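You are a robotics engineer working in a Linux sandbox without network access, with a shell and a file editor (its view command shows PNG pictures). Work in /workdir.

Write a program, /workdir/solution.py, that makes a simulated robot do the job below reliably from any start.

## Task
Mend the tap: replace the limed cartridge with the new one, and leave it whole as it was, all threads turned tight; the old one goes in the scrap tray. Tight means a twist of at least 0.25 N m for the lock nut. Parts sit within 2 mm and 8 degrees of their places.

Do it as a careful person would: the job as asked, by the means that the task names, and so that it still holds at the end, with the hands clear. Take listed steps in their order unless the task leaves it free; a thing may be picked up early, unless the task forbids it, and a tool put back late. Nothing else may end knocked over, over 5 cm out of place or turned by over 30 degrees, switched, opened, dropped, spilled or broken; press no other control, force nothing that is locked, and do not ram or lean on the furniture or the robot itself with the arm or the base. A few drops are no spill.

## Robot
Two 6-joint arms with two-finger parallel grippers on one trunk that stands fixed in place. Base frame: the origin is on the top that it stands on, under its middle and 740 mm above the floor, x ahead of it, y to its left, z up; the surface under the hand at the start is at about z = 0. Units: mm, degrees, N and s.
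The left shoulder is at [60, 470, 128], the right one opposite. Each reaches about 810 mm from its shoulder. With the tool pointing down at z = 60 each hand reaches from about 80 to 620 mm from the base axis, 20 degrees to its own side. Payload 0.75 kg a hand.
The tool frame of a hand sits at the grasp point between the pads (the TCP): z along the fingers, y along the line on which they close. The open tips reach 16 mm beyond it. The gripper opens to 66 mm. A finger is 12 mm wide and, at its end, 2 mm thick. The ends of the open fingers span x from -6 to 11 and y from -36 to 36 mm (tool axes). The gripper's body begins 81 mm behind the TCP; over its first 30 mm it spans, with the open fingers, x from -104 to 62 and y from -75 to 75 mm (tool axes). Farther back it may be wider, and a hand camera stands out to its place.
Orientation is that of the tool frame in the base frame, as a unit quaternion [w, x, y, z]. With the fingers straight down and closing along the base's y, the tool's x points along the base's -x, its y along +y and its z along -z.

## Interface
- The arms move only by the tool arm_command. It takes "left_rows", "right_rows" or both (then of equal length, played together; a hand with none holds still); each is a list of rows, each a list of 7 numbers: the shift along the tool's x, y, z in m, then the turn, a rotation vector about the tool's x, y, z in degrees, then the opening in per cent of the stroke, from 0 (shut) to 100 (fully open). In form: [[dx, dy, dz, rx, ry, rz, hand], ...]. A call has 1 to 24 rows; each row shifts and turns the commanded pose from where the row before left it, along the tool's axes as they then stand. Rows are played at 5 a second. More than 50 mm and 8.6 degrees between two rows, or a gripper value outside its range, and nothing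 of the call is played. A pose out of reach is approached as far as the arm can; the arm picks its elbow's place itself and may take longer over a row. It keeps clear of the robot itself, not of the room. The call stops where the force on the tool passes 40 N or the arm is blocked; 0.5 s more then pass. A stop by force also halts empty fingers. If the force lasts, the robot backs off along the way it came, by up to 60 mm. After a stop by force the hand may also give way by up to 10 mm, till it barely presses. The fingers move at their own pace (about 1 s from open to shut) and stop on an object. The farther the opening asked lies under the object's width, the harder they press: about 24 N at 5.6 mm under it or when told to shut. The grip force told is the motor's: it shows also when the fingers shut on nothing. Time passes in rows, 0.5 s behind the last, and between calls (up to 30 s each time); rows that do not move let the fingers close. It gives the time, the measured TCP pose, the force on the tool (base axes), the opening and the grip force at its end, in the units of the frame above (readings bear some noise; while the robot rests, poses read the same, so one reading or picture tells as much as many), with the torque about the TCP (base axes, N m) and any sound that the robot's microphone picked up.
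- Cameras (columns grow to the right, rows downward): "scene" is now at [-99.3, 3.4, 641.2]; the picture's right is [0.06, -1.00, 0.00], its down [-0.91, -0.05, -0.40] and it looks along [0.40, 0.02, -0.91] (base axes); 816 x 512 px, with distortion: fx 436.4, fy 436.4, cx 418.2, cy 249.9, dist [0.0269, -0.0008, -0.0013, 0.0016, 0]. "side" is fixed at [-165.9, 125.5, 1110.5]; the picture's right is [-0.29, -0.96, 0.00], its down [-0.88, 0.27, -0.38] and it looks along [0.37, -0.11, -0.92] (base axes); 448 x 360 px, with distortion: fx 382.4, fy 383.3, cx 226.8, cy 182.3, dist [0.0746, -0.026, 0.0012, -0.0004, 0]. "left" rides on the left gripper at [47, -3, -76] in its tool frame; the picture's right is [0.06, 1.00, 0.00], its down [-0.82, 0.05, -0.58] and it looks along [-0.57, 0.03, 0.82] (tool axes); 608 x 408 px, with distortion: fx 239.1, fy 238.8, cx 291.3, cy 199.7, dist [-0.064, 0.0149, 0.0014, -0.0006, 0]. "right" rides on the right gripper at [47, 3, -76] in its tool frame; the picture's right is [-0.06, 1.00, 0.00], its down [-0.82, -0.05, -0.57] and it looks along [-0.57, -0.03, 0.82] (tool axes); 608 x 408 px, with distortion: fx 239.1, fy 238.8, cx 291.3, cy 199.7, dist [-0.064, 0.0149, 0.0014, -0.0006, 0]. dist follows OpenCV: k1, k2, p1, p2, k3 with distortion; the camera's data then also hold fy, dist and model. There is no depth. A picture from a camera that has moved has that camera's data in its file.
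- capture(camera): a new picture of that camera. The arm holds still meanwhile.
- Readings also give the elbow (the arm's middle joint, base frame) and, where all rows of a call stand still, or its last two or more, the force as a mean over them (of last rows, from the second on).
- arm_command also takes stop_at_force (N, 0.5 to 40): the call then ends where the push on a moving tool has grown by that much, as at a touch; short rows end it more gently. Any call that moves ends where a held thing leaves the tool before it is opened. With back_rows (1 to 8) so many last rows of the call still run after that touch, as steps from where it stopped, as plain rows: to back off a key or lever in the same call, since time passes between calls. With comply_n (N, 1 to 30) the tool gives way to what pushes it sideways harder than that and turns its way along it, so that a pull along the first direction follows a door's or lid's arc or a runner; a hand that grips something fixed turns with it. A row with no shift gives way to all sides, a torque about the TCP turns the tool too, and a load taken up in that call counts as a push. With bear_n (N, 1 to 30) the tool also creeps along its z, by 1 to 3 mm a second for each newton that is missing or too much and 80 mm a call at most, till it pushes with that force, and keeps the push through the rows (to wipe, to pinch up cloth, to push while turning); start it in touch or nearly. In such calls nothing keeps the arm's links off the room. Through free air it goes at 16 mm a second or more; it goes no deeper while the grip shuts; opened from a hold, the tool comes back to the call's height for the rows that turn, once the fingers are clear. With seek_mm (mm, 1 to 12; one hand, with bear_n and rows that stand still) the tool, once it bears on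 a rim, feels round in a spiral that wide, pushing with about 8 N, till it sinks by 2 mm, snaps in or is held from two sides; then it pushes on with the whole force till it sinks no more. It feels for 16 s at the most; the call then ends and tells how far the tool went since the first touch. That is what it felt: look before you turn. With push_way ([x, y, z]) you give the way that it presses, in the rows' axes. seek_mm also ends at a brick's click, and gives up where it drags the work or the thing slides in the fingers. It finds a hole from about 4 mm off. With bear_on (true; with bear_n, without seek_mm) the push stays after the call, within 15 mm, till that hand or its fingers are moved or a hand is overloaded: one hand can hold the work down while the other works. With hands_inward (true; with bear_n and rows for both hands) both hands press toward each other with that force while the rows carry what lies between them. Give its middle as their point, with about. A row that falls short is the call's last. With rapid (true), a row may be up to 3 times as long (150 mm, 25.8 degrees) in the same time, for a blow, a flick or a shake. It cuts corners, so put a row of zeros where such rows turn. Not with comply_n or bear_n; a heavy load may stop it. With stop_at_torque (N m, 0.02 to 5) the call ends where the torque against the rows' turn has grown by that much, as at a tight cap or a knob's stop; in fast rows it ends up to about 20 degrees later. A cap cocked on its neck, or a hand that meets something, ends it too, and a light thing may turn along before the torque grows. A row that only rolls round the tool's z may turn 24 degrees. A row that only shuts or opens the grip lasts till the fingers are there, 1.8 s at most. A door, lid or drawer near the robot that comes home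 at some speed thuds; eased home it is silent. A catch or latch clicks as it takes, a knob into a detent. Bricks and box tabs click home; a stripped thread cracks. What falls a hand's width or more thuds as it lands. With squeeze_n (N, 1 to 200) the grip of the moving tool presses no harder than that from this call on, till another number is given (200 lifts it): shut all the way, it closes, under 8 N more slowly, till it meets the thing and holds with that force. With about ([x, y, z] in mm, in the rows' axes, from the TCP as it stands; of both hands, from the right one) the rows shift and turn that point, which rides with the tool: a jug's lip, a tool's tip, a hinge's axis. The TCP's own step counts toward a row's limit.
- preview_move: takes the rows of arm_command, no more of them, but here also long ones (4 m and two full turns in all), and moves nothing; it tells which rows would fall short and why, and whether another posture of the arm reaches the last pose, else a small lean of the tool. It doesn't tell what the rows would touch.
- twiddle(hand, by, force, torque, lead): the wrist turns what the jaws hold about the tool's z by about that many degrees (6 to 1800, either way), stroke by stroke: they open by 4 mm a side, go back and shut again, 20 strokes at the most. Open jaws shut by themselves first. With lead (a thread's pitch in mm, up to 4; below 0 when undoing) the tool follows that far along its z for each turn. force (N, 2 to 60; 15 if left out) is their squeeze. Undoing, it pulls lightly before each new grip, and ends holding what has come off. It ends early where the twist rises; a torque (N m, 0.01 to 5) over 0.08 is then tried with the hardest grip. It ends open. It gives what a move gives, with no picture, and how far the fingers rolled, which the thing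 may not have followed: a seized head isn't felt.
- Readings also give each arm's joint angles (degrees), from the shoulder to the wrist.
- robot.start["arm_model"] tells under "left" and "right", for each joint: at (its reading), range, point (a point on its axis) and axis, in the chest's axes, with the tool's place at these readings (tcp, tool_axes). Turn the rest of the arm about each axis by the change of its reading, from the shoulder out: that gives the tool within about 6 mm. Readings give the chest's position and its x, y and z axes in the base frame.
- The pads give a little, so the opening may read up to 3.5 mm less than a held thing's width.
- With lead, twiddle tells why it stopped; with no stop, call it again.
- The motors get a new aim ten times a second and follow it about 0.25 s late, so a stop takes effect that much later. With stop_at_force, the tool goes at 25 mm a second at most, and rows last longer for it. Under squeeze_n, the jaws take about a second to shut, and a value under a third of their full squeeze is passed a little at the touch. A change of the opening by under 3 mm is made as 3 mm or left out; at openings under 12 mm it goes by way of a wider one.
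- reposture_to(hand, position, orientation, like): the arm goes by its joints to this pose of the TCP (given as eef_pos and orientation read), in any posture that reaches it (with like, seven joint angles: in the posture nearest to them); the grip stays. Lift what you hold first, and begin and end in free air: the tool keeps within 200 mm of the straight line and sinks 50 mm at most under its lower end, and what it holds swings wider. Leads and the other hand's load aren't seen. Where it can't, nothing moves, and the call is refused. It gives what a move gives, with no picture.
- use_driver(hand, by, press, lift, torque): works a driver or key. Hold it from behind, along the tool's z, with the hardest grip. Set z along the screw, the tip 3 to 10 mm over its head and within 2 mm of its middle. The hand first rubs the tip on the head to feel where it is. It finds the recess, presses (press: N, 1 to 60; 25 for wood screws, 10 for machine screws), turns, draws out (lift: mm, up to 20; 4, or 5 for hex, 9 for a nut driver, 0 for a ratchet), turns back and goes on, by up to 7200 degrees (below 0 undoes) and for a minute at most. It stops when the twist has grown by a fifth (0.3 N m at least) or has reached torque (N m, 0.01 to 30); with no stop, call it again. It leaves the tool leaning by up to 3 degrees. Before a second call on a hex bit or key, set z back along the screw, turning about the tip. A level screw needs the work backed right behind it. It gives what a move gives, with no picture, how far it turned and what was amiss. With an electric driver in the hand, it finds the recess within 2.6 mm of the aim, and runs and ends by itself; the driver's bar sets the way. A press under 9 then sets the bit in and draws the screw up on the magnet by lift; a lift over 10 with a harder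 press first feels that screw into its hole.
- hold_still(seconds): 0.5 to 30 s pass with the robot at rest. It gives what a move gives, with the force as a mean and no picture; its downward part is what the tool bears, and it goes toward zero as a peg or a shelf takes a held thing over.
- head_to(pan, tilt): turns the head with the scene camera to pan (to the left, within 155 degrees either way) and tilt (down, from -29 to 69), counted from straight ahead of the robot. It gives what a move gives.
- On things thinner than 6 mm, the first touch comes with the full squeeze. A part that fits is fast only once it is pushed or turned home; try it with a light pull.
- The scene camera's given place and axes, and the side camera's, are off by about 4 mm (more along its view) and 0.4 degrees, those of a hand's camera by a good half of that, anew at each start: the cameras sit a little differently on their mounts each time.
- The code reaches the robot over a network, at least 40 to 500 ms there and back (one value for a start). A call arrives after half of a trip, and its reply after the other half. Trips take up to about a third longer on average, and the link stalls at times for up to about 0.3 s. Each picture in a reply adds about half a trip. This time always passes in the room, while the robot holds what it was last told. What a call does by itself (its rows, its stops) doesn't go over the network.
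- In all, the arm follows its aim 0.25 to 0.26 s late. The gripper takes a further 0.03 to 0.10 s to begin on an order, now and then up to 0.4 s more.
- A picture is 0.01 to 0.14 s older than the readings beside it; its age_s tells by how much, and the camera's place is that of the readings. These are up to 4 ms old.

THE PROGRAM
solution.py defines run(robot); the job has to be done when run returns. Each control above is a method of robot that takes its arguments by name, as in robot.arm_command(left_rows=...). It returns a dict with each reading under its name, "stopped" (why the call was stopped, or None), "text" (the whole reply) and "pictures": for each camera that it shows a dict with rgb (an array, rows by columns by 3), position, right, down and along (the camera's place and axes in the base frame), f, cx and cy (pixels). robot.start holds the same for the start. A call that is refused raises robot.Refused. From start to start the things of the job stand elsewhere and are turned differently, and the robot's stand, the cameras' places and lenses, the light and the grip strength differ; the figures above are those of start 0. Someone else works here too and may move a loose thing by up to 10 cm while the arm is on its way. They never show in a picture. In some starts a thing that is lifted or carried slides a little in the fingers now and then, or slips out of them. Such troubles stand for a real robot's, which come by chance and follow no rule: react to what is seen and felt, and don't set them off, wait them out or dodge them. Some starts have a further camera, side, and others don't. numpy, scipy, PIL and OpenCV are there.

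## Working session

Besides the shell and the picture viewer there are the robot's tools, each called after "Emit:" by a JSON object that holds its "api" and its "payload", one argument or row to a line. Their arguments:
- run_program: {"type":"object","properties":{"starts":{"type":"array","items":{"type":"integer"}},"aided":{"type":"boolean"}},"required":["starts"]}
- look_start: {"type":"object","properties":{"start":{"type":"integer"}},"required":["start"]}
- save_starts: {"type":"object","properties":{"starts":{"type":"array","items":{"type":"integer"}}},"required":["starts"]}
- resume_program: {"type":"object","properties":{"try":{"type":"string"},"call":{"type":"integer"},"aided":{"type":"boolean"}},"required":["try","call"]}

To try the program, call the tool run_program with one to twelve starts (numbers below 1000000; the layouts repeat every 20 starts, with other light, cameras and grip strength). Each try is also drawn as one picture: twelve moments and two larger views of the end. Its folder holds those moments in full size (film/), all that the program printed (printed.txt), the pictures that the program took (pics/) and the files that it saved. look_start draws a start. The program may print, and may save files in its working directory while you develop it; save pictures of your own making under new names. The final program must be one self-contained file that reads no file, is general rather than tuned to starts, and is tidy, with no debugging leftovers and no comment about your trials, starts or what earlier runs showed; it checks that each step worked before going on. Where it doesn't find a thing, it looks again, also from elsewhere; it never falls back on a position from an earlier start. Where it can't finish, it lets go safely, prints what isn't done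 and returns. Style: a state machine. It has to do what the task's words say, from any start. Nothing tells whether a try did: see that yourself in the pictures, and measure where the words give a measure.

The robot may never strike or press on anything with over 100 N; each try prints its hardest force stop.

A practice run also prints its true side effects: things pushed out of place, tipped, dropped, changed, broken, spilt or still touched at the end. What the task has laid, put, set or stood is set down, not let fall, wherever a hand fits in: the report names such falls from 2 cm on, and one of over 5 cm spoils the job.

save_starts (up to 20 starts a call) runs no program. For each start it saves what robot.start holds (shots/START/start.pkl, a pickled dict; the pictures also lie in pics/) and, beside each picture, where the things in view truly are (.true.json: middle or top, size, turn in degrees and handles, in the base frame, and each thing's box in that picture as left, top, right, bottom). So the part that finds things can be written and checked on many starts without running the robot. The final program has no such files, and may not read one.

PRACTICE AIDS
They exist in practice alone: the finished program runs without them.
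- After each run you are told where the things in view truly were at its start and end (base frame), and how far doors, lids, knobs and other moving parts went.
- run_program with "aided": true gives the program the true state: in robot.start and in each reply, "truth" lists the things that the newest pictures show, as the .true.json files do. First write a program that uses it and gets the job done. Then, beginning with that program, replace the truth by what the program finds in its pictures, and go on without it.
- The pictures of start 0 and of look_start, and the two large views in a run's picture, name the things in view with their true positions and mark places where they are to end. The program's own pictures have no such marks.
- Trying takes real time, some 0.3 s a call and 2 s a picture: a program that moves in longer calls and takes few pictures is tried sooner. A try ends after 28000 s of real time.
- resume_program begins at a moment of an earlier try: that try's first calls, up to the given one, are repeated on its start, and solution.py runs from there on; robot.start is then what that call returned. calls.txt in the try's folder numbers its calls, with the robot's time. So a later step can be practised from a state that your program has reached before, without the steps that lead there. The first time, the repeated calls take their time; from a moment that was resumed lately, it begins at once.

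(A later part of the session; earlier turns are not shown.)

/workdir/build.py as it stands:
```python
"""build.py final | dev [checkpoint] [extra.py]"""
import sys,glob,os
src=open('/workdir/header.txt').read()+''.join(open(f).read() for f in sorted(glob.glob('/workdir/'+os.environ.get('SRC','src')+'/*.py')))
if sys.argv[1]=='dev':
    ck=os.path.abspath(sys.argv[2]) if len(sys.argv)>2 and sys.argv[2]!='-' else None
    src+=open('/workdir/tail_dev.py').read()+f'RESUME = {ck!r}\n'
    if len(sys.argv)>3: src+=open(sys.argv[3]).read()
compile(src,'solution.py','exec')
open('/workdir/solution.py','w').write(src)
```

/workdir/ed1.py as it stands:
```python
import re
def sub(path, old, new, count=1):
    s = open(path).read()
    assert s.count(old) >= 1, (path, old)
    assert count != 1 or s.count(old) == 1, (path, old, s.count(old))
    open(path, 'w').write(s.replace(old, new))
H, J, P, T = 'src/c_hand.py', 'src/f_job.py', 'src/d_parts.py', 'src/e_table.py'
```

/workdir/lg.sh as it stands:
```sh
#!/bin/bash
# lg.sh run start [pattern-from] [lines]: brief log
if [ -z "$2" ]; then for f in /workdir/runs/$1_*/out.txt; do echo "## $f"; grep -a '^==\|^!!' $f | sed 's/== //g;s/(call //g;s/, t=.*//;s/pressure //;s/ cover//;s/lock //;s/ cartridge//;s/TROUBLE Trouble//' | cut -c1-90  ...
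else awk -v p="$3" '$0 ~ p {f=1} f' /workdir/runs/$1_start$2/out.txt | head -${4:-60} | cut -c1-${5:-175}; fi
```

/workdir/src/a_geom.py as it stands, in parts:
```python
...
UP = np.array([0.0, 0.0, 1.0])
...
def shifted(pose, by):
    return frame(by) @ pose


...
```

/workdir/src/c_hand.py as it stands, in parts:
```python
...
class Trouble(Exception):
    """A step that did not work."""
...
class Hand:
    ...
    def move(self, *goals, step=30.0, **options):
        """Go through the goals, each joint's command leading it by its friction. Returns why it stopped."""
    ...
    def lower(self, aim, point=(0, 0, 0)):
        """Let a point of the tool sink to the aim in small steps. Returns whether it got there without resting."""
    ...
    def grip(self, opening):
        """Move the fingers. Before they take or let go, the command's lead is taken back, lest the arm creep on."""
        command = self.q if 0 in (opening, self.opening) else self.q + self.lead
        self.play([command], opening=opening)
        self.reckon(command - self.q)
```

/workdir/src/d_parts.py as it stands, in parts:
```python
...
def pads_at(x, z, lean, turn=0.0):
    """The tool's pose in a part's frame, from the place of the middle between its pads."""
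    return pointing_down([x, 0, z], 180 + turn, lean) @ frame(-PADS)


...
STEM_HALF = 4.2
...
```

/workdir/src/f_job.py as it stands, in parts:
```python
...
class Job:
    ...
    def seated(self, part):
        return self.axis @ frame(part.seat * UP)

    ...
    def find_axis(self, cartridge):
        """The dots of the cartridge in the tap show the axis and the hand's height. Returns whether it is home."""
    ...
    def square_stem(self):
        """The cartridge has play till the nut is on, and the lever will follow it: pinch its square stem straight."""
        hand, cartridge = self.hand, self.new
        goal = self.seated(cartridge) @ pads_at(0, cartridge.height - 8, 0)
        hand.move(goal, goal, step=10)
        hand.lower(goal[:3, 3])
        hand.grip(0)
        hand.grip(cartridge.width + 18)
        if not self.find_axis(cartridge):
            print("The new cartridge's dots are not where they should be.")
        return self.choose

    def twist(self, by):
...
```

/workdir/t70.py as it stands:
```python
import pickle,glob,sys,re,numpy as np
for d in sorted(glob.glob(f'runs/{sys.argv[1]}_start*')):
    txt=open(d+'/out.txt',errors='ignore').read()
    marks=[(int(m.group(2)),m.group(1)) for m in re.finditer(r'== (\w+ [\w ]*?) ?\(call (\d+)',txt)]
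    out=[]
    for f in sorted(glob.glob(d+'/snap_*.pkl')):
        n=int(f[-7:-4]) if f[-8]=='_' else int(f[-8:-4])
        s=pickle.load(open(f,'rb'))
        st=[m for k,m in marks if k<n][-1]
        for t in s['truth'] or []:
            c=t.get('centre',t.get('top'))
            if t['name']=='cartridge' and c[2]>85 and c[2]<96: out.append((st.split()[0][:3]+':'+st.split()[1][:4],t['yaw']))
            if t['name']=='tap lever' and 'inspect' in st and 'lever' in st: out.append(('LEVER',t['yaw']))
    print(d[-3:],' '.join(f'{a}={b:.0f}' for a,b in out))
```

```bash
cd /workdir; ./lg.sh 068 312 '== fit' 60 150 | sed 's/  */ /g;s/{.*//'; python3 t70.py 068
```

```text
awk: fatal: cannot open file `/workdir/runs/068_start312/out.txt' for reading: No such file or directory
Traceback (most recent call last):
  File "/workdir/t70.py", line 3, in <module>
    txt=open(d+'/out.txt',errors='ignore').read()
        ~~~~^^^^^^^^^^^^^^^^^^^^^^^^^^^^^^
FileNotFoundError: [Errno 2] No such file or directory: 'runs/068_start312/out.txt'
```

```bash
cd /workdir && ls runs/060_start312 | tr '\n' ' '; echo; ls runs/060_start313 | grep ck | tr '\n' ' '; echo; ls runs/058_start205 | grep ck | tr '\n' ' '; echo; ls -la runs/060_start313/ck_399.pkl; du -sh runs; df -h . | tail -1
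```

```text
calls.txt film.png out.txt printed.txt sights.pkl snap_004.pkl snap_004.png snap_007.pkl snap_007.png snap_010.pkl snap_010.png snap_013.pkl snap_013.png snap_016.pkl snap_016.png snap_019.pkl snap_019.png snap_022.pkl snap_022.png snap_025.pkl snap_025.png snap_035.pkl snap_035.png snap_057.pkl snap_057.png snap_070.pkl snap_070.png snap_118.pkl snap_118.png snap_130.pkl snap_130.png snap_140.pkl snap_140.png snap_143.pkl snap_143.png snap_165.pkl snap_165.png snap_180.pkl snap_180.png snap_185.pkl snap_185.png snap_189.pkl snap_189.png snap_199.pkl snap_199.png snap_202.pkl snap_202.png snap_221.pkl snap_221.png snap_227.pkl snap_227.png snap_232.pkl snap_232.png snap_236.pkl snap_236.png snap_246.pkl snap_246.png snap_267.pkl snap_267.png snap_272.pkl snap_272.png snap_276.pkl snap_276.png snap_280.pkl snap_280.png snap_292.pkl snap_292.png snap_307.pkl snap_307.png snap_311.pkl snap_311.png snap_315.pkl snap_315.png snap_323.pkl snap_323.png snap_405.pkl snap_405.png snap_409.pkl snap_409.png snap_413.pkl snap_413.png snap_422.pkl snap_422.png snap_442.pkl snap_442.png snap_446.pkl snap_446.png snap_450.pkl snap_450.png snap_458.pkl snap_458.png snap_474.pkl snap_474.png solution.py 


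15G	runs
/dev/vda        252G   17G   66G  20% /ls: cannot access 'runs/060_start313/ck_399.pkl': No such file or directory
```

```bash
cd /workdir && ls runs/*/ck_*.pkl 2>/dev/null | wc -l; ls runs/*/ck_*.pkl 2>/dev/null | cut -d/ -f2 | sort -u | tail -5; ls -la solution_v11.py src_v11 | head -12; python3 build.py dev
```

```text
358
050_start13
050_start3
050_start4
050_start7
050_start9
-rw-r--r-- 1 agent agent 99135 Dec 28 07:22 solution_v11.py

src_v11:
total 116
drwxr-xr-x  2 agent agent  4096 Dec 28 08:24 .
drwxr-xr-x 20 agent agent  4096 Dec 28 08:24 ..
-rw-r--r--  1 agent agent  4284 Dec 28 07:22 a_geom.py
-rw-r--r--  1 agent agent  9833 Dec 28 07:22 b_view.py
-rw-r--r--  1 agent agent 14577 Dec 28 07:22 c_hand.py
-rw-r--r--  1 agent agent 24490 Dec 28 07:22 d_parts.py
-rw-r--r--  1 agent agent 10300 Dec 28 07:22 e_table.py
-rw-r--r--  1 agent agent 35542 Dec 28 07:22 f_job.py
```

Emit:
{"api": "run_program", "payload": {
  "starts": [602,604,608,611,612,613,614,619],
  "aided": true
}}

```text
start 602: the program ran to its end; ended at 861 s after 482 calls; force stops 0; side effects: none; picture: runs/069_start602/film.png
truly, at the start (base frame, mm): cartridge middle [270.0, 116.0, 40.0], turned -53.0 degrees; dome cover middle [388.0, 70.0, 95.0], turned -90.0 degrees; tap lever middle [354.0, 70.0, 132.0], turned -90.0 degrees; scrap tray top [255.0, -80.0, 4.0], turned -121.0 degrees; scrap tray middle [255.0, -80.0, 15.0], turned -121.0 degrees; leaflet middle [635.0, 14.0, 133.0], turned -91.0 degrees
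truly, at the end (base frame, mm): cartridge middle [388.0, 70.0, 93.0], turned -91.0 degrees; dome cover middle [388.0, 71.0, 95.0], turned -90.0 degrees; tap lever middle [354.0, 70.0, 132.0], turned -91.0 degrees; limed cartridge middle [262.0, -79.0, 44.0], turned -90.0 degrees; scrap tray top [255.0, -80.0, 4.0], turned -121.0 degrees; toilet roll middle [568.0, -550.0, 49.0], turned -11.0 degrees
The lever is on the table.
The dome cover is on the table.
The lock nut is on the table.
The pressure ring is on the table.
The limed cartridge is in the tray.
The new cartridge is on the tap.
The pressure ring is on the tap.
The lock nut is on the tap.
The dome cover is on the tap.
The lever is on the tap.
The tap is mended.

start 604: the program ran to its end; ended at 811 s after 487 calls; force stops 0; side effects: none; picture: runs/069_start604/film.png
truly, at the start (base frame, mm): cartridge middle [414.0, 127.0, 40.0], turned 58.0 degrees; dome cover middle [338.0, 20.0, 95.0], turned -90.0 degrees; tap lever middle [304.0, 20.0, 132.0], turned -90.0 degrees; scrap tray top [236.0, -158.0, 4.0], turned -121.0 degrees; scrap tray middle [236.0, -158.0, 15.0], turned -121.0 degrees; leaflet middle [606.0, 2.0, 133.0], turned -101.0 degrees
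truly, at the end (base frame, mm): cartridge middle [338.0, 20.0, 93.0], turned -90.0 degrees; dome cover middle [337.0, 20.0, 95.0], turned -90.0 degrees; tap lever middle [304.0, 20.0, 132.0], turned -90.0 degrees; limed cartridge middle [242.0, -164.0, 44.0], turned -88.0 degrees; scrap tray top [236.0, -158.0, 4.0], turned -121.0 degrees; toilet roll middle [518.0, -600.0, 49.0], turned -11.0 degrees; scrap tray middle [236.0, -158.0, 15.0], turned -121.0 degrees; airer arm middle [598.0, -320.0, 6.0], turned 6.0 degrees
The lever is on the table.
The dome cover is on the table.
The lock nut is on the table.
The pressure ring is on the table.
The limed cartridge is in the tray.
The new cartridge is on the tap.
The pressure ring is on the tap.
The lock nut is on the tap.
The dome cover is on the tap.
The lever is on the tap.
The tap is mended.

start 608: the program ran to its end; ended at 812 s after 489 calls; force stops 0; side effects: none; picture: runs/069_start608/film.png
truly, at the start (base frame, mm): cartridge middle [293.0, 163.0, 40.0], turned 29.0 degrees; dome cover middle [188.0, 70.0, 95.0], turned -90.0 degrees; tap lever middle [154.0, 70.0, 132.0], turned -90.0 degrees; scrap tray top [21.0, -180.0, 4.0], turned -129.0 degrees; leaflet middle [443.0, 102.0, 133.0], turned -90.0 degrees; toilet roll middle [368.0, -550.0, 49.0], turned -11.0 degrees; airer arm middle [448.0, -270.0, 6.0], turned 6.0 degrees
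truly, at the end (base frame, mm): cartridge middle [188.0, 70.0, 93.0], turned -91.0 degrees; dome cover middle [188.0, 70.0, 95.0], turned -90.0 degrees; tap lever middle [154.0, 70.0, 132.0], turned -91.0 degrees; limed cartridge middle [18.0, -160.0, 44.0], turned -88.0 degrees; scrap tray top [21.0, -180.0, 4.0], turned -129.0 degrees; toilet roll middle [368.0, -550.0, 49.0], turned -11.0 degrees; airer arm middle [448.0, -270.0, 6.0], turned 6.0 degrees; leaflet middle [443.0, 102.0, 133.0], turned -90.0 degrees
The lever is on the table.
The dome cover is on the table.
The lock nut is on the table.
The pressure ring is on the table.
The limed cartridge is in the tray.
The new cartridge is on the tap.
The pressure ring is on the tap.
The lock nut is on the tap.
The dome cover is on the tap.
The lever is on the tap.
The tap is mended.

start 611: the program ran to its end; ended at 975 s after 494 calls; force stops 0; side effects: none; picture: runs/069_start611/film.png
truly, at the start (base frame, mm): cartridge middle [344.0, 105.0, 40.0], turned -157.0 degrees; dome cover middle [338.0, 20.0, 95.0], turned -90.0 degrees; tap lever middle [304.0, 20.0, 132.0], turned -90.0 degrees; scrap tray top [277.0, -183.0, 4.0], turned -122.0 degrees; scrap tray middle [277.0, -183.0, 15.0], turned -122.0 degrees; leaflet middle [545.0, 4.0, 133.0], turned -72.0 degrees; airer arm middle [598.0, -320.0, 6.0], turned 6.0 degrees
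truly, at the end (base frame, mm): cartridge middle [338.0, 20.0, 93.0], turned -88.0 degrees; dome cover middle [338.0, 20.0, 95.0], turned -91.0 degrees; tap lever middle [303.0, 19.0, 132.0], turned -88.0 degrees; limed cartridge middle [279.0, -182.0, 44.0], turned -90.0 degrees; scrap tray top [277.0, -183.0, 4.0], turned -122.0 degrees; toilet roll middle [518.0, -600.0, 49.0], turned -11.0 degrees; scrap tray middle [277.0, -183.0, 15.0], turned -122.0 degrees; airer arm middle [598.0, -320.0, 6.0], turned 6.0 degrees
The lever is on the table.
The dome cover is on the table.
The lock nut is on the table.
The pressure ring is on the table.
The limed cartridge is in the tray.
The new cartridge is on the tap.
The pressure ring is on the tap.
The lock nut is on the tap.
The dome cover is on the tap.
The lever is on the tap.
The tap is mended.

start 612: the program ran to its end; ended at 814 s after 461 calls; force stops 0; side effects: none; picture: runs/069_start612/film.png
truly, at the start (base frame, mm): cartridge middle [82.0, 215.0, 40.0], turned 89.0 degrees; dome cover middle [238.0, 120.0, 95.0], turned -90.0 degrees; tap lever middle [204.0, 120.0, 132.0], turned -90.0 degrees; scrap tray top [168.0, -110.0, 4.0], turned -97.0 degrees; toilet roll middle [418.0, -500.0, 49.0], turned -11.0 degrees; leaflet middle [507.0, 131.0, 133.0], turned -102.0 degrees; airer arm middle [498.0, -220.0, 6.0], turned 6.0 degrees
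truly, at the end (base frame, mm): cartridge middle [238.0, 120.0, 93.0], turned -93.0 degrees; dome cover middle [238.0, 120.0, 95.0], turned -89.0 degrees; tap lever middle [204.0, 121.0, 132.0], turned -92.0 degrees; limed cartridge middle [172.0, -110.0, 44.0], turned -93.0 degrees; scrap tray top [168.0, -110.0, 4.0], turned -97.0 degrees; toilet roll middle [418.0, -500.0, 49.0], turned -11.0 degrees; airer arm middle [498.0, -220.0, 6.0], turned 6.0 degrees; leaflet middle [507.0, 131.0, 133.0], turned -102.0 degrees
The lever is on the table.
The dome cover is on the table.
The lock nut is on the table.
The pressure ring is on the table.
The limed cartridge is in the tray.
The new cartridge is on the tap.
The pressure ring is on the tap.
The lock nut is on the tap.
The dome cover is on the tap.
The lever is on the tap.
The tap is mended.

start 613: the program ran to its end; ended at 923 s after 443 calls; force stops 0; side effects: none; picture: runs/069_start613/film.png
truly, at the start (base frame, mm): cartridge middle [221.0, 274.0, 40.0], turned -34.0 degrees; dome cover middle [338.0, 120.0, 95.0], turned -90.0 degrees; tap lever middle [304.0, 120.0, 132.0], turned -90.0 degrees; scrap tray top [172.0, -59.0, 4.0], turned -84.0 degrees; toilet roll middle [518.0, -500.0, 49.0], turned -11.0 degrees; leaflet middle [551.0, 73.0, 133.0], turned -93.0 degrees
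truly, at the end (base frame, mm): cartridge middle [338.0, 120.0, 93.0], turned -92.0 degrees; dome cover middle [338.0, 121.0, 95.0], turned -90.0 degrees; tap lever middle [304.0, 120.0, 133.0], turned -90.0 degrees; limed cartridge middle [171.0, -59.0, 44.0], turned -90.0 degrees; scrap tray top [172.0, -59.0, 4.0], turned -84.0 degrees; toilet roll middle [518.0, -500.0, 49.0], turned -11.0 degrees
The lever is on the table.
The dome cover is on the table.
The lock nut is on the table.
The pressure ring is on the table.
The limed cartridge is in the tray.
The new cartridge is on the tap.
The pressure ring is on the tap.
Setback: the lock nut is no longer where it was.
The lock nut is on the tap.
The dome cover is on the tap.
The lever is on the tap.
The tap is mended.

start 614: the program ran to its end; ended at 763 s after 432 calls; force stops 0; side effects: none; picture: runs/069_start614/film.png
truly, at the start (base frame, mm): cartridge middle [400.0, 49.0, 40.0], turned -55.0 degrees; dome cover middle [338.0, 170.0, 95.0], turned -90.0 degrees; tap lever middle [304.0, 170.0, 132.0], turned -90.0 degrees; scrap tray top [207.0, -9.0, 4.0], turned -116.0 degrees; toilet roll middle [518.0, -450.0, 49.0], turned -11.0 degrees; scrap tray middle [207.0, -9.0, 15.0], turned -116.0 degrees; leaflet middle [589.0, 233.0, 133.0], turned -97.0 degrees
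truly, at the end (base frame, mm): cartridge middle [338.0, 170.0, 93.0], turned -90.0 degrees; dome cover middle [338.0, 170.0, 95.0], turned -91.0 degrees; tap lever middle [304.0, 170.0, 132.0], turned -90.0 degrees; limed cartridge middle [205.0, -13.0, 44.0], turned -90.0 degrees; scrap tray top [207.0, -9.0, 4.0], turned -116.0 degrees; toilet roll middle [518.0, -450.0, 49.0], turned -11.0 degrees; leaflet middle [589.0, 233.0, 133.0], turned -97.0 degrees
The lever is on the table.
The dome cover is on the table.
The lock nut is on the table.
The pressure ring is on the table.
The limed cartridge is in the tray.
The new cartridge is on the tap.
The pressure ring is on the tap.
The lock nut is on the tap.
The dome cover is on the tap.
The lever is on the tap.
The tap is mended.

start 619: the program ran to its end; ended at 825 s after 470 calls; force stops 0; side effects: none; picture: runs/069_start619/film.png
truly, at the start (base frame, mm): cartridge middle [216.0, 109.0, 40.0], turned -117.0 degrees; dome cover middle [288.0, 20.0, 95.0], turned -90.0 degrees; tap lever middle [254.0, 20.0, 132.0], turned -90.0 degrees; scrap tray top [174.0, -204.0, 4.0], turned -102.0 degrees; scrap tray middle [174.0, -204.0, 15.0], turned -102.0 degrees; leaflet middle [571.0, 116.0, 133.0], turned -86.0 degrees
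truly, at the end (base frame, mm): cartridge middle [288.0, 20.0, 93.0], turned -91.0 degrees; dome cover middle [288.0, 20.0, 95.0], turned -89.0 degrees; tap lever middle [254.0, 20.0, 132.0], turned -91.0 degrees; limed cartridge middle [182.0, -212.0, 44.0], turned -86.0 degrees; scrap tray top [174.0, -203.0, 4.0], turned -102.0 degrees; toilet roll middle [468.0, -600.0, 49.0], turned -11.0 degrees; airer arm middle [548.0, -320.0, 6.0], turned 6.0 degrees; scrap tray middle [174.0, -203.0, 15.0], turned -102.0 degrees
The lever is on the table.
The dome cover is on the table.
The lock nut is on the table.
The pressure ring is on the table.
The limed cartridge is in the tray.
The new cartridge is on the tap.
The pressure ring is on the tap.
The lock nut is on the tap.
The dome cover is on the tap.
The lever is on the tap.
The tap is mended.
```

```bash
cd /workdir; python3 t70.py 069 | sed 's/\(fet\|sea\):[a-z]*=-[0-9]* //g'; for s in 602 604 608 611 612 613 614 619; do echo $s; awk '/== square_stem/{f=1} /== fetch lock/{f=0} f' runs/069_start$s/out.txt | sed 's/  */ /g;s/{.*//' | grep -a 'opening=\|sight\|l2 ' | tail -6 | cut -c1-120 | grep -av 'l2 .*17[0-9]\.' ; done
```

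```text
602 ins:new=-90 fit:pres=-90 squ:pres=-91 fit:lock=-91 fit:dome=-91 fit:leve=-91 ins:leve=-91 LEVER=-91
604 ins:new=-91 fit:pres=-91 squ:pres=-90 fit:lock=-90 fit:dome=-90 fit:leve=-90 ins:leve=-90 LEVER=-90
608 ins:new=-90 fit:pres=-90 squ:pres=-91 fit:lock=-91 fit:dome=-91 fit:leve=-91 ins:leve=-91 LEVER=-91
611 ins:new=-90 fit:pres=-90 squ:pres=-89 fit:lock=-89 fit:dome=-88 fit:leve=-88 ins:leve=-88 LEVER=-88
612 ins:new=-91 fit:pres=-91 squ:pres=-93 fit:lock=-93 fit:dome=-93 fit:leve=-93 ins:leve=-93 LEVER=-92
613 ins:new=-90 fit:pres=-90 squ:pres=-91 fit:lock=-91 fit:dome=-92 fit:leve=-92 ins:leve=-92 LEVER=-90
614 ins:new=-90 fit:pres=-90 squ:pres=-90 fit:lock=-90 fit:dome=-90 fit:leve=-90 ins:leve=-90 LEVER=-90
619 ins:new=-90 fit:pres=-90 squ:pres=-90 fit:lock=-90 fit:dome=-91 fit:leve=-91 ins:leve=-91 LEVER=-91
602
 [318] l1 opening=0 [-2.2 -0.1 134.9][-0.4 0.5] y179.9 F=[-2 3 0] Mz=0.01 w=8.1 
 [319] l1 opening=40.6 [-2.1 -0.2 134.9][-0.3 0.4] y179.8 F=[1 0 0] Mz=-0.08 w=40.9 
 sight_dots new cartridge: [0. 0.1 53.9][0. 0.] y-0.6
604
 [322] l1 opening=0 [-1.4 -0.1 134.2][0.1 -0.] y179.9 F=[-3 5 0] Mz=-0.02 w=7.8 
 [323] l1 opening=40.6 [-0.6 -1.4 134.2][0.3 -0.4] y179.9 F=[ 3 -4 0] Mz=-0.04 w=40.9 
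 sight_dots new cartridge: [-0. -0.3 54.][0. 0.] y-0.2
608
 [303] l1 opening=0 [-2.2 -0.3 129.7][0.3 0.6] y179.7 F=[ 1 -3 1] Mz=-0.02 w=22.5 
 [304] l1 opening=40.6 [-2.2 -0.3 129.7][0.3 0.6] y179.7 F=[ 0 -1 0] Mz=-0.06 w=40.6 
 sight_dots new cartridge: [0.1 0.2 53.8][0. 0.] y-0.9
611
 [320] l1 opening=0 [-2. -0.4 132.9][-0.2 0.4] y-178.8 F=[-2 4 -1] Mz=0.05 w=7.8 
 [321] l1 opening=40.6 [-1.8 -0.4 132.9][-0.1 0.4] y-178.7 F=[-3 5 -2] Mz=-0.05 w=41.0 
 sight_dots new cartridge: [-0.5 0.1 53.6][0. 0.] y1.5
612
 [302] l1 opening=0 [-1.2 -0. 132.4][-0. 0.5] y-179.5 F=[ 0 -1 0] Mz=0.04 w=22.4 
 [303] l1 opening=40.6 [-1.2 -0.1 132.4][0. 0.5] y-179.5 F=[-1 0 -1] Mz=0.05 w=40.3 
 sight_dots new cartridge: [0.2 -0.2 54.4][0. 0.] y-3.1
613
 [258] l1 opening=0 [-1.5 -0.6 130.5][-0.4 0.4] y179.9 F=[ 2 -2 0] Mz=-0.01 w=22.4 
 [259] l1 opening=40.6 [-2. 0.1 130.7][-0.5 0.6] y179.9 F=[ 0 2 -2] Mz=-0.03 w=40.5 
 sight_dots new cartridge: [0.2 0.1 53.6][0. 0.] y-1.5
614
 [260] l1 opening=0 [-3.8 0.2 133.2][-1. 0.3] y179.9 F=[-2 0 0] Mz=0.03 w=8.0 
 [261] l1 opening=40.6 [-3.9 0. 133.4][-0.9 0.3] y179.9 F=[-1 1 -2] Mz=0.02 w=40.9 
 sight_dots new cartridge: [0.3 0.1 54.1][0. 0.] y-0.2
619
 [308] l1 opening=0 [-1.2 -0.3 132.5][0.4 0.5] y-179.7 F=[ 1 -1 3] Mz=0.03 w=7.9 
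 [309] l1 opening=40.6 [-0.8 -0. 132.5][0.6 0.6] y-179.7 F=[ 1 -2 1] Mz=-0.01 w=40.8 
 sight_dots new cartridge: [0.1 -0.3 53.8][0. 0.] y-0.3
```

```bash
cd /workdir && python3 - <<'E'
from ed1 import *
sub(J, '''        goal = self.seated(cartridge) @ pads_at(0, cartridge.height - 8, 0)
        hand.move(goal, goal, step=10)
        hand.lower(goal[:3, 3])
        hand.grip(0)
        hand.grip(cartridge.width + 18)
        if not self.find_axis(cartridge):
            print("The new cartridge's dots are not where they should be.")
        return self.choose
''', '''        goal = self.seated(cartridge) @ pads_at(0, cartridge.height - 5, 0)
        for _ in range(2):
            hand.move(shifted(goal, 10 * UP), step=8)
            hand.lower(goal[:3, 3])
            hand.grip(0)
            pinched = hand.width
            hand.grip(cartridge.width + 18)
            if abs(pinched - 2 * STEM_HALF) < 2:
                return self.choose
        raise Trouble("the fingers missed the cartridge's stem")
''')
E
cat x_any.py; python3 build.py dev - x_any.py
```

```text
# practice only: lets chosen parts go at a random row of their way
import random
ANY = dict(rng=None, left={})
CARRIES = [('lever','table'),('dome cover','table'),('lock nut','table'),('pressure ring','table'),('limed cartridge','tray'),('new cartridge','tap'),('pressure ring','tap'),('lock nut','tap'),('dome cover','tap'),('lever','tap')]
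_send2 = Hand.send
def send2(h, rows, **o):
    if h.load is not None and JOB.plan and 'bear_n' not in o and 'opening' not in o:
        if ANY['rng'] is None:
            ANY['rng'] = rng = random.Random(int(JOB.axis[0, 3] * 1000) + SEED)
            if not RESUME: ANY['left'] = {c: rng.randint(1, 30) for c in rng.sample(CARRIES, COUNT)}
        key = (h.load.name, JOB.plan[0][1])
        if key in ANY['left']:
            k = ANY['left'][key]
            if k <= len(rows):
                del ANY['left'][key]; w = 100 * min(66, h.width + 5) / 66
                rs = [[*map(float, r), 0.0 if i < k else w] for i, r in enumerate(rows[:k + 2])][:22]
                h.read(h.robot.arm_command(**{f'{h.side}_rows': rs + [[0] * 6 + [w]] * 2}))
                h.lead = h.felt_lead(); log('!! DROP', h.load.name, pp(h.pose))
                raise Slip(f'dropped {key} at {rel(h.position).round()}')
            ANY['left'][key] -= len(rows)
    return _send2(h, rows, **o)
Hand.send = send2
SEED, COUNT = 0, 3
```

Emit:
{"api": "run_program", "payload": {
  "starts": [620,621,622,623,625,626,627,629,630,635,638,639],
  "aided": true
}}

```text
start 620: the program ran to its end; ended at 1057 s after 627 calls; force stops 0; side effects: none; picture: runs/070_start620/film.png
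truly, at the start (base frame, mm): cartridge middle [274.0, 257.0, 40.0], turned 58.0 degrees; dome cover middle [238.0, 170.0, 95.0], turned -90.0 degrees; tap lever middle [204.0, 170.0, 132.0], turned -90.0 degrees; scrap tray top [226.0, -127.0, 4.0], turned -107.0 degrees; toilet roll middle [418.0, -450.0, 49.0], turned -11.0 degrees; leaflet middle [485.0, 219.0, 133.0], turned -103.0 degrees
truly, at the end (base frame, mm): cartridge middle [238.0, 170.0, 93.0], turned -91.0 degrees; dome cover middle [237.0, 170.0, 95.0], turned 107.0 degrees; tap lever middle [204.0, 171.0, 132.0], turned -91.0 degrees; limed cartridge middle [231.0, -116.0, 44.0], turned -93.0 degrees; scrap tray top [226.0, -127.0, 4.0], turned -107.0 degrees; toilet roll middle [418.0, -450.0, 49.0], turned -11.0 degrees; leaflet middle [485.0, 219.0, 133.0], turned -103.0 degrees
The lever is on the table.
Setback: dropped ('dome cover', 'table') at [ 40.  76. 185.].
The dome cover is on the table.
The lock nut is on the table.
Setback: dropped ('pressure ring', 'table') at [  49. -120.   76.].
The pressure ring is on the table.
Setback: dropped ('limed cartridge', 'tray') at [ -1.   1. 159.].
The limed cartridge is in the tray.
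Setback: the new cartridge has to be taken anew.
The new cartridge is on the tap.
The pressure ring is on the tap.
The lock nut is on the tap.
Setback: the dome cover has yet to be stood up.
The dome cover is on the tap.
The lever is on the tap.
The tap is mended.

start 621: the program ran to its end; ended at 1103 s after 538 calls; force stops 0; side effects: none; picture: runs/070_start621/film.png
truly, at the start (base frame, mm): cartridge middle [276.0, 255.0, 40.0], turned -128.0 degrees; dome cover middle [238.0, 120.0, 95.0], turned -90.0 degrees; tap lever middle [204.0, 120.0, 132.0], turned -90.0 degrees; scrap tray top [247.0, -105.0, 4.0], turned -116.0 degrees; toilet roll middle [418.0, -500.0, 49.0], turned -11.0 degrees; leaflet middle [469.0, 132.0, 133.0], turned -85.0 degrees; airer arm middle [498.0, -220.0, 6.0], turned 6.0 degrees
truly, at the end (base frame, mm): cartridge middle [229.0, 221.0, 18.0], turned -51.0 degrees; pressure ring middle [238.0, 120.0, 100.0], turned -90.0 degrees; dome cover middle [189.0, 239.0, 19.0], turned -89.0 degrees; tap lever middle [85.0, 214.0, 17.0], turned -89.0 degrees; lock nut middle [276.0, 269.0, 15.0], turned -3.0 degrees; limed cartridge middle [238.0, 120.0, 93.0], turned -90.0 degrees; scrap tray top [247.0, -105.0, 4.0], turned -116.0 degrees; toilet roll middle [418.0, -500.0, 49.0], turned -11.0 degrees; leaflet middle [469.0, 132.0, 133.0], turned -85.0 degrees; airer arm middle [498.0, -220.0, 6.0], turned 6.0 degrees
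The lever is on the table.
The dome cover is on the table.
Setback: dropped ('lock nut', 'table') at [ 58. 211. 185.].
Setback: the lock nut is not to be found.
Setback: the fingers missed the lock nut.
Setback: the lock nut is not to be found.
Setback: the fingers missed the lock nut.
Setback: the fingers missed the lock nut.
Setback: the lock nut is not to be found.
Setback: the fingers missed the lock nut.
Setback: the fingers missed the lock nut.
Setback: the lock nut is not to be found.
Setback: the fingers missed the lock nut.
Setback: the fingers missed the lock nut.
Not done: lock nut to the table, pressure ring to the table, limed cartridge to the tray, new cartridge to the tap, pressure ring to the tap, lock nut to the tap, dome cover to the tap, lever to the tap.

start 622: the program ran to its end; ended at 858 s after 511 calls; force stops 0; side effects: none; picture: runs/070_start622/film.png
truly, at the start (base frame, mm): cartridge middle [270.0, 116.0, 40.0], turned -53.0 degrees; dome cover middle [388.0, 70.0, 95.0], turned -90.0 degrees; tap lever middle [354.0, 70.0, 132.0], turned -90.0 degrees; scrap tray top [255.0, -80.0, 4.0], turned -121.0 degrees; scrap tray middle [255.0, -80.0, 15.0], turned -121.0 degrees; leaflet middle [635.0, 14.0, 133.0], turned -91.0 degrees
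truly, at the end (base frame, mm): cartridge middle [388.0, 70.0, 93.0], turned -90.0 degrees; dome cover middle [388.0, 70.0, 95.0], turned -92.0 degrees; tap lever middle [354.0, 70.0, 132.0], turned -90.0 degrees; limed cartridge middle [250.0, -62.0, 44.0], turned -180.0 degrees; scrap tray top [255.0, -80.0, 4.0], turned -121.0 degrees; toilet roll middle [568.0, -550.0, 49.0], turned -11.0 degrees
The lever is on the table.
Setback: the dome cover slipped.
The dome cover is on the table.
Setback: dropped ('lock nut', 'table') at [-26. 266. 146.].
The lock nut is on the table.
The pressure ring is on the table.
The limed cartridge is in the tray.
The new cartridge is on the tap.
The pressure ring is on the tap.
The lock nut is on the tap.
Setback: dropped ('dome cover', 'tap') at [-139.  193.   84.].
The dome cover is on the tap.
Setback: dropped ('lever', 'tap') at [ 32. 167.  64.].
The lever is on the tap.
The tap is mended.

start 623: the program ran to its end; ended at 929 s after 529 calls; force stops 0; side effects: none; picture: runs/070_start623/film.png
truly, at the start (base frame, mm): cartridge middle [199.0, 155.0, 40.0], turned 49.0 degrees; dome cover middle [338.0, 120.0, 95.0], turned -90.0 degrees; tap lever middle [304.0, 120.0, 132.0], turned -90.0 degrees; scrap tray top [249.0, -147.0, 4.0], turned -61.0 degrees; toilet roll middle [518.0, -500.0, 49.0], turned -11.0 degrees; leaflet middle [564.0, 68.0, 133.0], turned -98.0 degrees
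truly, at the end (base frame, mm): cartridge middle [338.0, 120.0, 93.0], turned -90.0 degrees; dome cover middle [339.0, 120.0, 95.0], turned -90.0 degrees; tap lever middle [304.0, 120.0, 132.0], turned -90.0 degrees; limed cartridge middle [257.0, -150.0, 44.0], turned -90.0 degrees; scrap tray top [249.0, -147.0, 4.0], turned -61.0 degrees; toilet roll middle [518.0, -500.0, 49.0], turned -11.0 degrees; scrap tray middle [249.0, -147.0, 15.0], turned -61.0 degrees
The lever is on the table.
The dome cover is on the table.
Setback: dropped ('lock nut', 'table') at [ -1.  -0. 120.].
The lock nut is on the table.
The pressure ring is on the table.
Setback: dropped ('limed cartridge', 'tray') at [ -1.  -1. 157.].
The limed cartridge is in the tray.
The new cartridge is on the tap.
The pressure ring is on the tap.
Setback: dropped ('lock nut', 'tap') at [ 89. 191. 179.].
The lock nut is on the tap.
Setback: the dome cover is no longer where it was.
The dome cover is on the tap.
The lever is on the tap.
The tap is mended.

start 625: the program ran to its end; ended at 938 s after 560 calls; force stops 0; side effects: none; picture: runs/070_start625/film.png
truly, at the start (base frame, mm): cartridge middle [145.0, 218.0, 40.0], turned 123.0 degrees; dome cover middle [238.0, 170.0, 95.0], turned -90.0 degrees; tap lever middle [204.0, 170.0, 132.0], turned -90.0 degrees; scrap tray top [151.0, -110.0, 4.0], turned -93.0 degrees; toilet roll middle [418.0, -450.0, 49.0], turned -11.0 degrees; leaflet middle [468.0, 186.0, 133.0], turned -97.0 degrees
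truly, at the end (base frame, mm): cartridge middle [238.0, 170.0, 93.0], turned -89.0 degrees; dome cover middle [237.0, 170.0, 95.0], turned -91.0 degrees; tap lever middle [204.0, 169.0, 132.0], turned -89.0 degrees; limed cartridge middle [156.0, -108.0, 44.0], turned -90.0 degrees; scrap tray top [151.0, -110.0, 4.0], turned -93.0 degrees; toilet roll middle [418.0, -450.0, 49.0], turned -11.0 degrees; leaflet middle [468.0, 186.0, 133.0], turned -97.0 degrees
The lever is on the table.
The dome cover is on the table.
Setback: dropped ('lock nut', 'table') at [  48. -119.  103.].
The lock nut is on the table.
The pressure ring is on the table.
The limed cartridge is in the tray.
Setback: the new cartridge has to be taken anew.
The new cartridge is on the tap.
Setback: dropped ('pressure ring', 'tap') at [ -2.   0. 168.].
The pressure ring is on the tap.
The lock nut is on the tap.
The dome cover is on the tap.
Setback: dropped ('lever', 'tap') at [ -3.   1. 166.].
The lever is on the tap.
The tap is mended.

start 626: the program ran to its end; ended at 1135 s after 641 calls; force stops 0; side effects: none; picture: runs/070_start626/film.png
truly, at the start (base frame, mm): cartridge middle [94.0, 196.0, 40.0], turned -95.0 degrees; dome cover middle [188.0, 70.0, 95.0], turned -90.0 degrees; tap lever middle [154.0, 70.0, 132.0], turned -90.0 degrees; scrap tray top [91.0, -208.0, 4.0], turned -79.0 degrees; leaflet middle [424.0, -1.0, 133.0], turned -81.0 degrees; scrap tray middle [91.0, -208.0, 15.0], turned -79.0 degrees; airer arm middle [448.0, -270.0, 6.0], turned 6.0 degrees
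truly, at the end (base frame, mm): cartridge middle [188.0, 70.0, 93.0], turned -90.0 degrees; dome cover middle [187.0, 70.0, 95.0], turned -90.0 degrees; tap lever middle [154.0, 70.0, 132.0], turned -90.0 degrees; limed cartridge middle [104.0, -205.0, 44.0], turned -93.0 degrees; scrap tray top [91.0, -208.0, 4.0], turned -79.0 degrees; toilet roll middle [368.0, -550.0, 49.0], turned -11.0 degrees; airer arm middle [448.0, -270.0, 6.0], turned 6.0 degrees; scrap tray middle [91.0, -208.0, 15.0], turned -79.0 degrees
The lever is on the table.
The dome cover is on the table.
Setback: the lock nut slipped.
The lock nut is on the table.
The pressure ring is on the table.
The limed cartridge is in the tray.
Setback: dropped ('new cartridge', 'tap') at [-94. 129. 154.].
Setback: the new cartridge has yet to be stood up.
The new cartridge is on the tap.
Setback: dropped ('pressure ring', 'tap') at [  23. -134.  116.].
The pressure ring is on the tap.
Setback: dropped ('lock nut', 'tap') at [118. 264.  97.].
Setback: the lock nut is no longer where it was.
The lock nut is on the tap.
The dome cover is on the tap.
The lever is on the tap.
The tap is mended.

start 627: the program ran to its end; ended at 937 s after 545 calls; force stops 0; side effects: none; picture: runs/070_start627/film.png
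truly, at the start (base frame, mm): cartridge middle [195.0, 272.0, 40.0], turned -146.0 degrees; dome cover middle [288.0, 120.0, 95.0], turned -90.0 degrees; tap lever middle [254.0, 120.0, 132.0], turned -90.0 degrees; scrap tray top [219.0, -97.0, 4.0], turned -109.0 degrees; toilet roll middle [468.0, -500.0, 49.0], turned -11.0 degrees; leaflet middle [523.0, 124.0, 133.0], turned -98.0 degrees
truly, at the end (base frame, mm): cartridge middle [288.0, 120.0, 93.0], turned -91.0 degrees; dome cover middle [287.0, 120.0, 95.0], turned -91.0 degrees; tap lever middle [254.0, 120.0, 132.0], turned -91.0 degrees; limed cartridge middle [219.0, -91.0, 44.0], turned -93.0 degrees; scrap tray top [219.0, -97.0, 4.0], turned -110.0 degrees; toilet roll middle [468.0, -500.0, 49.0], turned -11.0 degrees; airer arm middle [548.0, -220.0, 6.0], turned 6.0 degrees
The lever is on the table.
Setback: dropped ('dome cover', 'table') at [ 22. 252.  76.].
The dome cover is on the table.
The lock nut is on the table.
Setback: dropped ('pressure ring', 'table') at [ -2.   0. 172.].
The pressure ring is on the table.
The limed cartridge is in the tray.
Setback: the new cartridge does not go on.
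The new cartridge is on the tap.
Setback: the pressure ring is no longer where it was.
The pressure ring is on the tap.
The lock nut is on the tap.
Setback: dropped ('dome cover', 'tap') at [ 20. 253. 182.].
The dome cover is on the tap.
The lever is on the tap.
The tap is mended.

start 629: the program ran to its end; ended at 745 s after 443 calls; force stops 0; side effects: mx limed was dropped, not set down; picture: runs/070_start629/film.png
truly, at the start (base frame, mm): cartridge middle [340.0, 116.0, 40.0], turned 75.0 degrees; dome cover middle [238.0, 170.0, 95.0], turned -90.0 degrees; tap lever middle [204.0, 170.0, 132.0], turned -90.0 degrees; scrap tray top [231.0, -19.0, 4.0], turned -109.0 degrees; toilet roll middle [418.0, -450.0, 49.0], turned -11.0 degrees; leaflet middle [529.0, 116.0, 133.0], turned -87.0 degrees
truly, at the end (base frame, mm): cartridge middle [238.0, 170.0, 93.0], turned -90.0 degrees; dome cover middle [237.0, 170.0, 95.0], turned -90.0 degrees; tap lever middle [204.0, 170.0, 132.0], turned -90.0 degrees; limed cartridge middle [228.0, -16.0, 44.0], turned -88.0 degrees; scrap tray top [231.0, -19.0, 4.0], turned -109.0 degrees; toilet roll middle [418.0, -450.0, 49.0], turned -11.0 degrees
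The lever is on the table.
Setback: dropped ('dome cover', 'table') at [ -3.   0. 135.].
The dome cover is on the table.
Setback: dropped ('lock nut', 'table') at [132. 108.  44.].
The lock nut is on the table.
The pressure ring is on the table.
Setback: dropped ('limed cartridge', 'tray') at [  -8. -191.  184.].
The limed cartridge is in the tray.
The new cartridge is on the tap.
The pressure ring is on the tap.
The lock nut is on the tap.
The dome cover is on the tap.
The lever is on the tap.
The tap is mended.

start 630: the program ran to its end; ended at 2013 s after 1172 calls; force stops 0; side effects: none; picture: runs/070_start630/film.png
truly, at the start (base frame, mm): cartridge middle [240.0, 143.0, 40.0], turned 48.0 degrees; dome cover middle [338.0, 170.0, 95.0], turned -90.0 degrees; tap lever middle [304.0, 170.0, 132.0], turned -90.0 degrees; scrap tray top [167.0, -73.0, 4.0], turned -87.0 degrees; toilet roll middle [518.0, -450.0, 49.0], turned -11.0 degrees; leaflet middle [567.0, 106.0, 133.0], turned -86.0 degrees
truly, at the end (base frame, mm): cartridge middle [338.0, 170.0, 93.0], turned -91.0 degrees; dome cover middle [338.0, 171.0, 95.0], turned -98.0 degrees; tap lever middle [304.0, 171.0, 132.0], turned -91.0 degrees; limed cartridge middle [172.0, -73.0, 44.0], turned -90.0 degrees; scrap tray top [167.0, -73.0, 4.0], turned -87.0 degrees; toilet roll middle [518.0, -450.0, 49.0], turned -11.0 degrees
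Setback: dropped ('lever', 'table') at [ -3.   0. 183.].
Setback: the lever is not to be found.
Setback: the lever is not to be found.
Setback: the lever is not to be found.
Setback: the lever is not to be found.
Setback: the lever is not to be found.
Setback: the lever is not to be found.
Setback: the lever is not to be found.
The lever is on the table.
The dome cover is on the table.
Setback: dropped ('lock nut', 'table') at [-116.   86.   33.].
The lock nut is on the table.
The pressure ring is on the table.
The limed cartridge is in the tray.
Setback: the new cartridge has to be taken anew.
Setback: the new cartridge does not go on.
The new cartridge is on the tap.
The pressure ring is on the tap.
Setback: dropped ('lock nut', 'tap') at [ -1.   0. 159.].
Setback: the lock nut has to be taken anew.
The lock nut is on the tap.
Setback: the dome cover does not go on.
Setback: the dome cover has to be taken anew.
The dome cover is on the tap.
The lever is on the tap.
The tap is mended.

start 635: the program ran to its end; ended at 1128 s after 551 calls; force stops 0; side effects: none; picture: runs/070_start635/film.png
truly, at the start (base frame, mm): cartridge middle [189.0, 105.0, 40.0], turned 149.0 degrees; dome cover middle [238.0, 20.0, 95.0], turned -90.0 degrees; tap lever middle [204.0, 20.0, 132.0], turned -90.0 degrees; scrap tray top [206.0, -158.0, 4.0], turned -127.0 degrees; leaflet middle [477.0, 121.0, 133.0], turned -104.0 degrees; scrap tray middle [206.0, -158.0, 15.0], turned -127.0 degrees; airer arm middle [498.0, -320.0, 6.0], turned 6.0 degrees
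truly, at the end (base frame, mm): cartridge middle [238.0, 20.0, 93.0], turned -89.0 degrees; dome cover middle [237.0, 20.0, 95.0], turned -91.0 degrees; tap lever middle [204.0, 20.0, 132.0], turned -89.0 degrees; limed cartridge middle [207.0, -155.0, 44.0], turned -90.0 degrees; scrap tray top [206.0, -158.0, 4.0], turned -127.0 degrees; toilet roll middle [418.0, -600.0, 49.0], turned -11.0 degrees; airer arm middle [498.0, -320.0, 6.0], turned 6.0 degrees; scrap tray middle [206.0, -158.0, 15.0], turned -127.0 degrees; leaflet middle [477.0, 121.0, 133.0], turned -104.0 degrees
Setback: dropped ('lever', 'table') at [  1.   1. 156.].
The lever is on the table.
The dome cover is on the table.
Setback: dropped ('lock nut', 'table') at [ 69. 289. 115.].
The lock nut is on the table.
The pressure ring is on the table.
The limed cartridge is in the tray.
The new cartridge is on the tap.
Setback: dropped ('pressure ring', 'tap') at [ -2.  -2. 184.].
Setback: the fingers missed the pressure ring.
Setback: the fingers missed the pressure ring.
The pressure ring is on the tap.
The lock nut is on the tap.
The dome cover is on the tap.
The lever is on the tap.
The tap is mended.

start 638: the program ran to its end; ended at 1528 s after 704 calls; force stops 0; side effects: none; picture: runs/070_start638/film.png
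truly, at the start (base frame, mm): cartridge middle [312.0, 359.0, 40.0], turned -54.0 degrees; dome cover middle [288.0, 220.0, 95.0], turned -90.0 degrees; tap lever middle [254.0, 220.0, 132.0], turned -90.0 degrees; scrap tray top [284.0, -93.0, 4.0], turned -127.0 degrees; toilet roll middle [468.0, -400.0, 49.0], turned -11.0 degrees; leaflet middle [545.0, 284.0, 133.0], turned -75.0 degrees
truly, at the end (base frame, mm): cartridge middle [288.0, 220.0, 93.0], turned -89.0 degrees; dome cover middle [287.0, 221.0, 95.0], turned -65.0 degrees; tap lever middle [254.0, 220.0, 132.0], turned -89.0 degrees; limed cartridge middle [288.0, -94.0, 44.0], turned -88.0 degrees; scrap tray top [284.0, -94.0, 4.0], turned -127.0 degrees; toilet roll middle [468.0, -400.0, 49.0], turned -11.0 degrees; leaflet middle [545.0, 284.0, 133.0], turned -75.0 degrees
Setback: dropped ('lever', 'table') at [ -86. -145.   78.].
The lever is on the table.
Setback: the dome cover slipped.
The dome cover is on the table.
Setback: dropped ('lock nut', 'table') at [-73. -24. 184.].
The lock nut is on the table.
The pressure ring is on the table.
The limed cartridge is in the tray.
The new cartridge is on the tap.
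The pressure ring is on the tap.
Setback: the lock nut has yet to be stood up.
The lock nut is on the tap.
Setback: the dome cover is no longer where it was.
The dome cover is on the tap.
Setback: dropped ('lever', 'tap') at [-112. -155.   86.].
Setback: the lever has yet to be stood up.
The lever is on the tap.
The tap is mended.

start 639: the program ran to its end; ended at 996 s after 550 calls; force stops 0; side effects: none; picture: runs/070_start639/film.png
truly, at the start (base frame, mm): cartridge middle [216.0, 109.0, 40.0], turned -117.0 degrees; dome cover middle [288.0, 20.0, 95.0], turned -90.0 degrees; tap lever middle [254.0, 20.0, 132.0], turned -90.0 degrees; scrap tray top [174.0, -204.0, 4.0], turned -102.0 degrees; scrap tray middle [174.0, -204.0, 15.0], turned -102.0 degrees; leaflet middle [571.0, 116.0, 133.0], turned -86.0 degrees
truly, at the end (base frame, mm): cartridge middle [288.0, 20.0, 93.0], turned -91.0 degrees; dome cover middle [288.0, 20.0, 95.0], turned -90.0 degrees; tap lever middle [254.0, 20.0, 132.0], turned -91.0 degrees; limed cartridge middle [172.0, -219.0, 44.0], turned -87.0 degrees; scrap tray top [174.0, -203.0, 4.0], turned -102.0 degrees; toilet roll middle [468.0, -600.0, 49.0], turned -11.0 degrees; airer arm middle [548.0, -320.0, 6.0], turned 6.0 degrees; scrap tray middle [174.0, -203.0, 15.0], turned -102.0 degrees
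The lever is on the table.
Setback: dropped ('dome cover', 'table') at [ -2.  -1. 133.].
The dome cover is on the table.
The lock nut is on the table.
The pressure ring is on the table.
Setback: dropped ('limed cartridge', 'tray') at [-108.  -84.  185.].
The limed cartridge is in the tray.
The new cartridge is on the tap.
The pressure ring is on the tap.
Setback: dropped ('lock nut', 'tap') at [ 36. 276.  50.].
The lock nut is on the tap.
The dome cover is on the tap.
The lever is on the tap.
The tap is mended.
```

```bash
cd /workdir; ./lg.sh 070 630 'DROP lever' 400 150 | grep -a 'LOOK\|identify\|==\|!!\|new_things\|sight_dots' | sed 's/  */ /g;s/{.*//' | head -60; grep -al 'limed cartridge slipped' runs/*/printed.txt | tr '\n' ' '
```

```text
!! DROP lever [-2.7 0.1 182.7][0.3 0.7] y179.3
!! TROUBLE Slip dropped ('lever', 'table') at [ -3. 0. 183.]
== after_slip lever (call 34, t=50)
== search_tap lever (call 37, t=54)
 [41] LOOK tap lever=[-27.4 2.2 135. ]/-91.0/t18
 sight_dots lever: [-8.8 2.1 121.1][0. 0.] y-2.5
 sight_dots lever: [-6.9 2. 125.8][0. 0.] y-4.5
== search_table lever (call 41, t=57)
 [45] LOOK tap lever=[-27.4 2.2 135. ]/-91.0/t18
 sight_dots lever: None
 identify None
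 [49] LOOK tap lever=[-27.4 2.2 135. ]/-91.0/t18
 sight_dots lever: None
 identify None
 new_things [[106, 62]]
 [55] LOOK tap lever=[-27.4 2.2 135. ]/-91.0/t18
 sight_dots lever: None
 identify None
 [59] LOOK tap lever=[-27.4 2.2 135. ]/-91.0/t18
 sight_dots lever: None
 identify None
 [63] LOOK tap lever=[-27.4 2.2 135. ]/-91.0/t18
 sight_dots lever: None
 identify None
 [67] LOOK tap lever=[-27.4 2.2 135. ]/-91.0/t18
 sight_dots lever: None
 identify None
 [71] LOOK tap lever=[-27.4 2.2 135. ]/-91.0/t18
 sight_dots lever: [-66.3 -27.6 0.8][0. 0.] y-127.7
 identify tipped 0/0 [-66.3 -27.6 0.8][0. -0.] y-127.7
 [75] LOOK tap lever=[-27.4 2.2 135. ]/-91.0/t18
 sight_dots lever: None
 identify None
 [80] LOOK tap lever=[-27.4 2.2 135. ]/-91.0/t18
 sight_dots lever: None
 identify None
 [84] LOOK tap lever=[-27.4 2.2 135. ]/-91.0/t18
 sight_dots lever: None
 identify None
 [89] LOOK tap lever=[-27.4 2.2 135. ]/-91.0/t18
 sight_dots lever: [-42.6 -18.2 2.4][0. 0.] y27.9
 identify tipped 0/0 [-42.6 -18.2 2.4][0. 0.] y27.9
 [93] LOOK tap lever=[-27.4 2.2 135. ]/-91.0/t18
 sight_dots lever: None
 identify None
 [97] LOOK tap lever=[-27.4 2.2 135. ]/-91.0/t18
 sight_dots lever: None
 identify None
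 [101] LOOK tap lever=[-27.4 2.2 135. ]/-91.0/t18
 sight_dots lever: None
 identify None
 [105] LOOK tap lever=[-27.4 2.2 135. ]/-91.0/t18
 sight_dots lever: None
 identify None
 [109] LOOK tap lever=[-27.4 2.2 135. ]/-91.0/t18
 sight_dots lever: None
 identify None
 [113] LOOK tap lever=[-27.4 2.2 135. ]/-91.0/t18
 sight_dots lever: None
 identify None
runs/049_start46/printed.txt runs/049_start60/printed.txt runs/050_start1/printed.txt runs/051_start116/printed.txt runs/054_start29/printed.txt 
```

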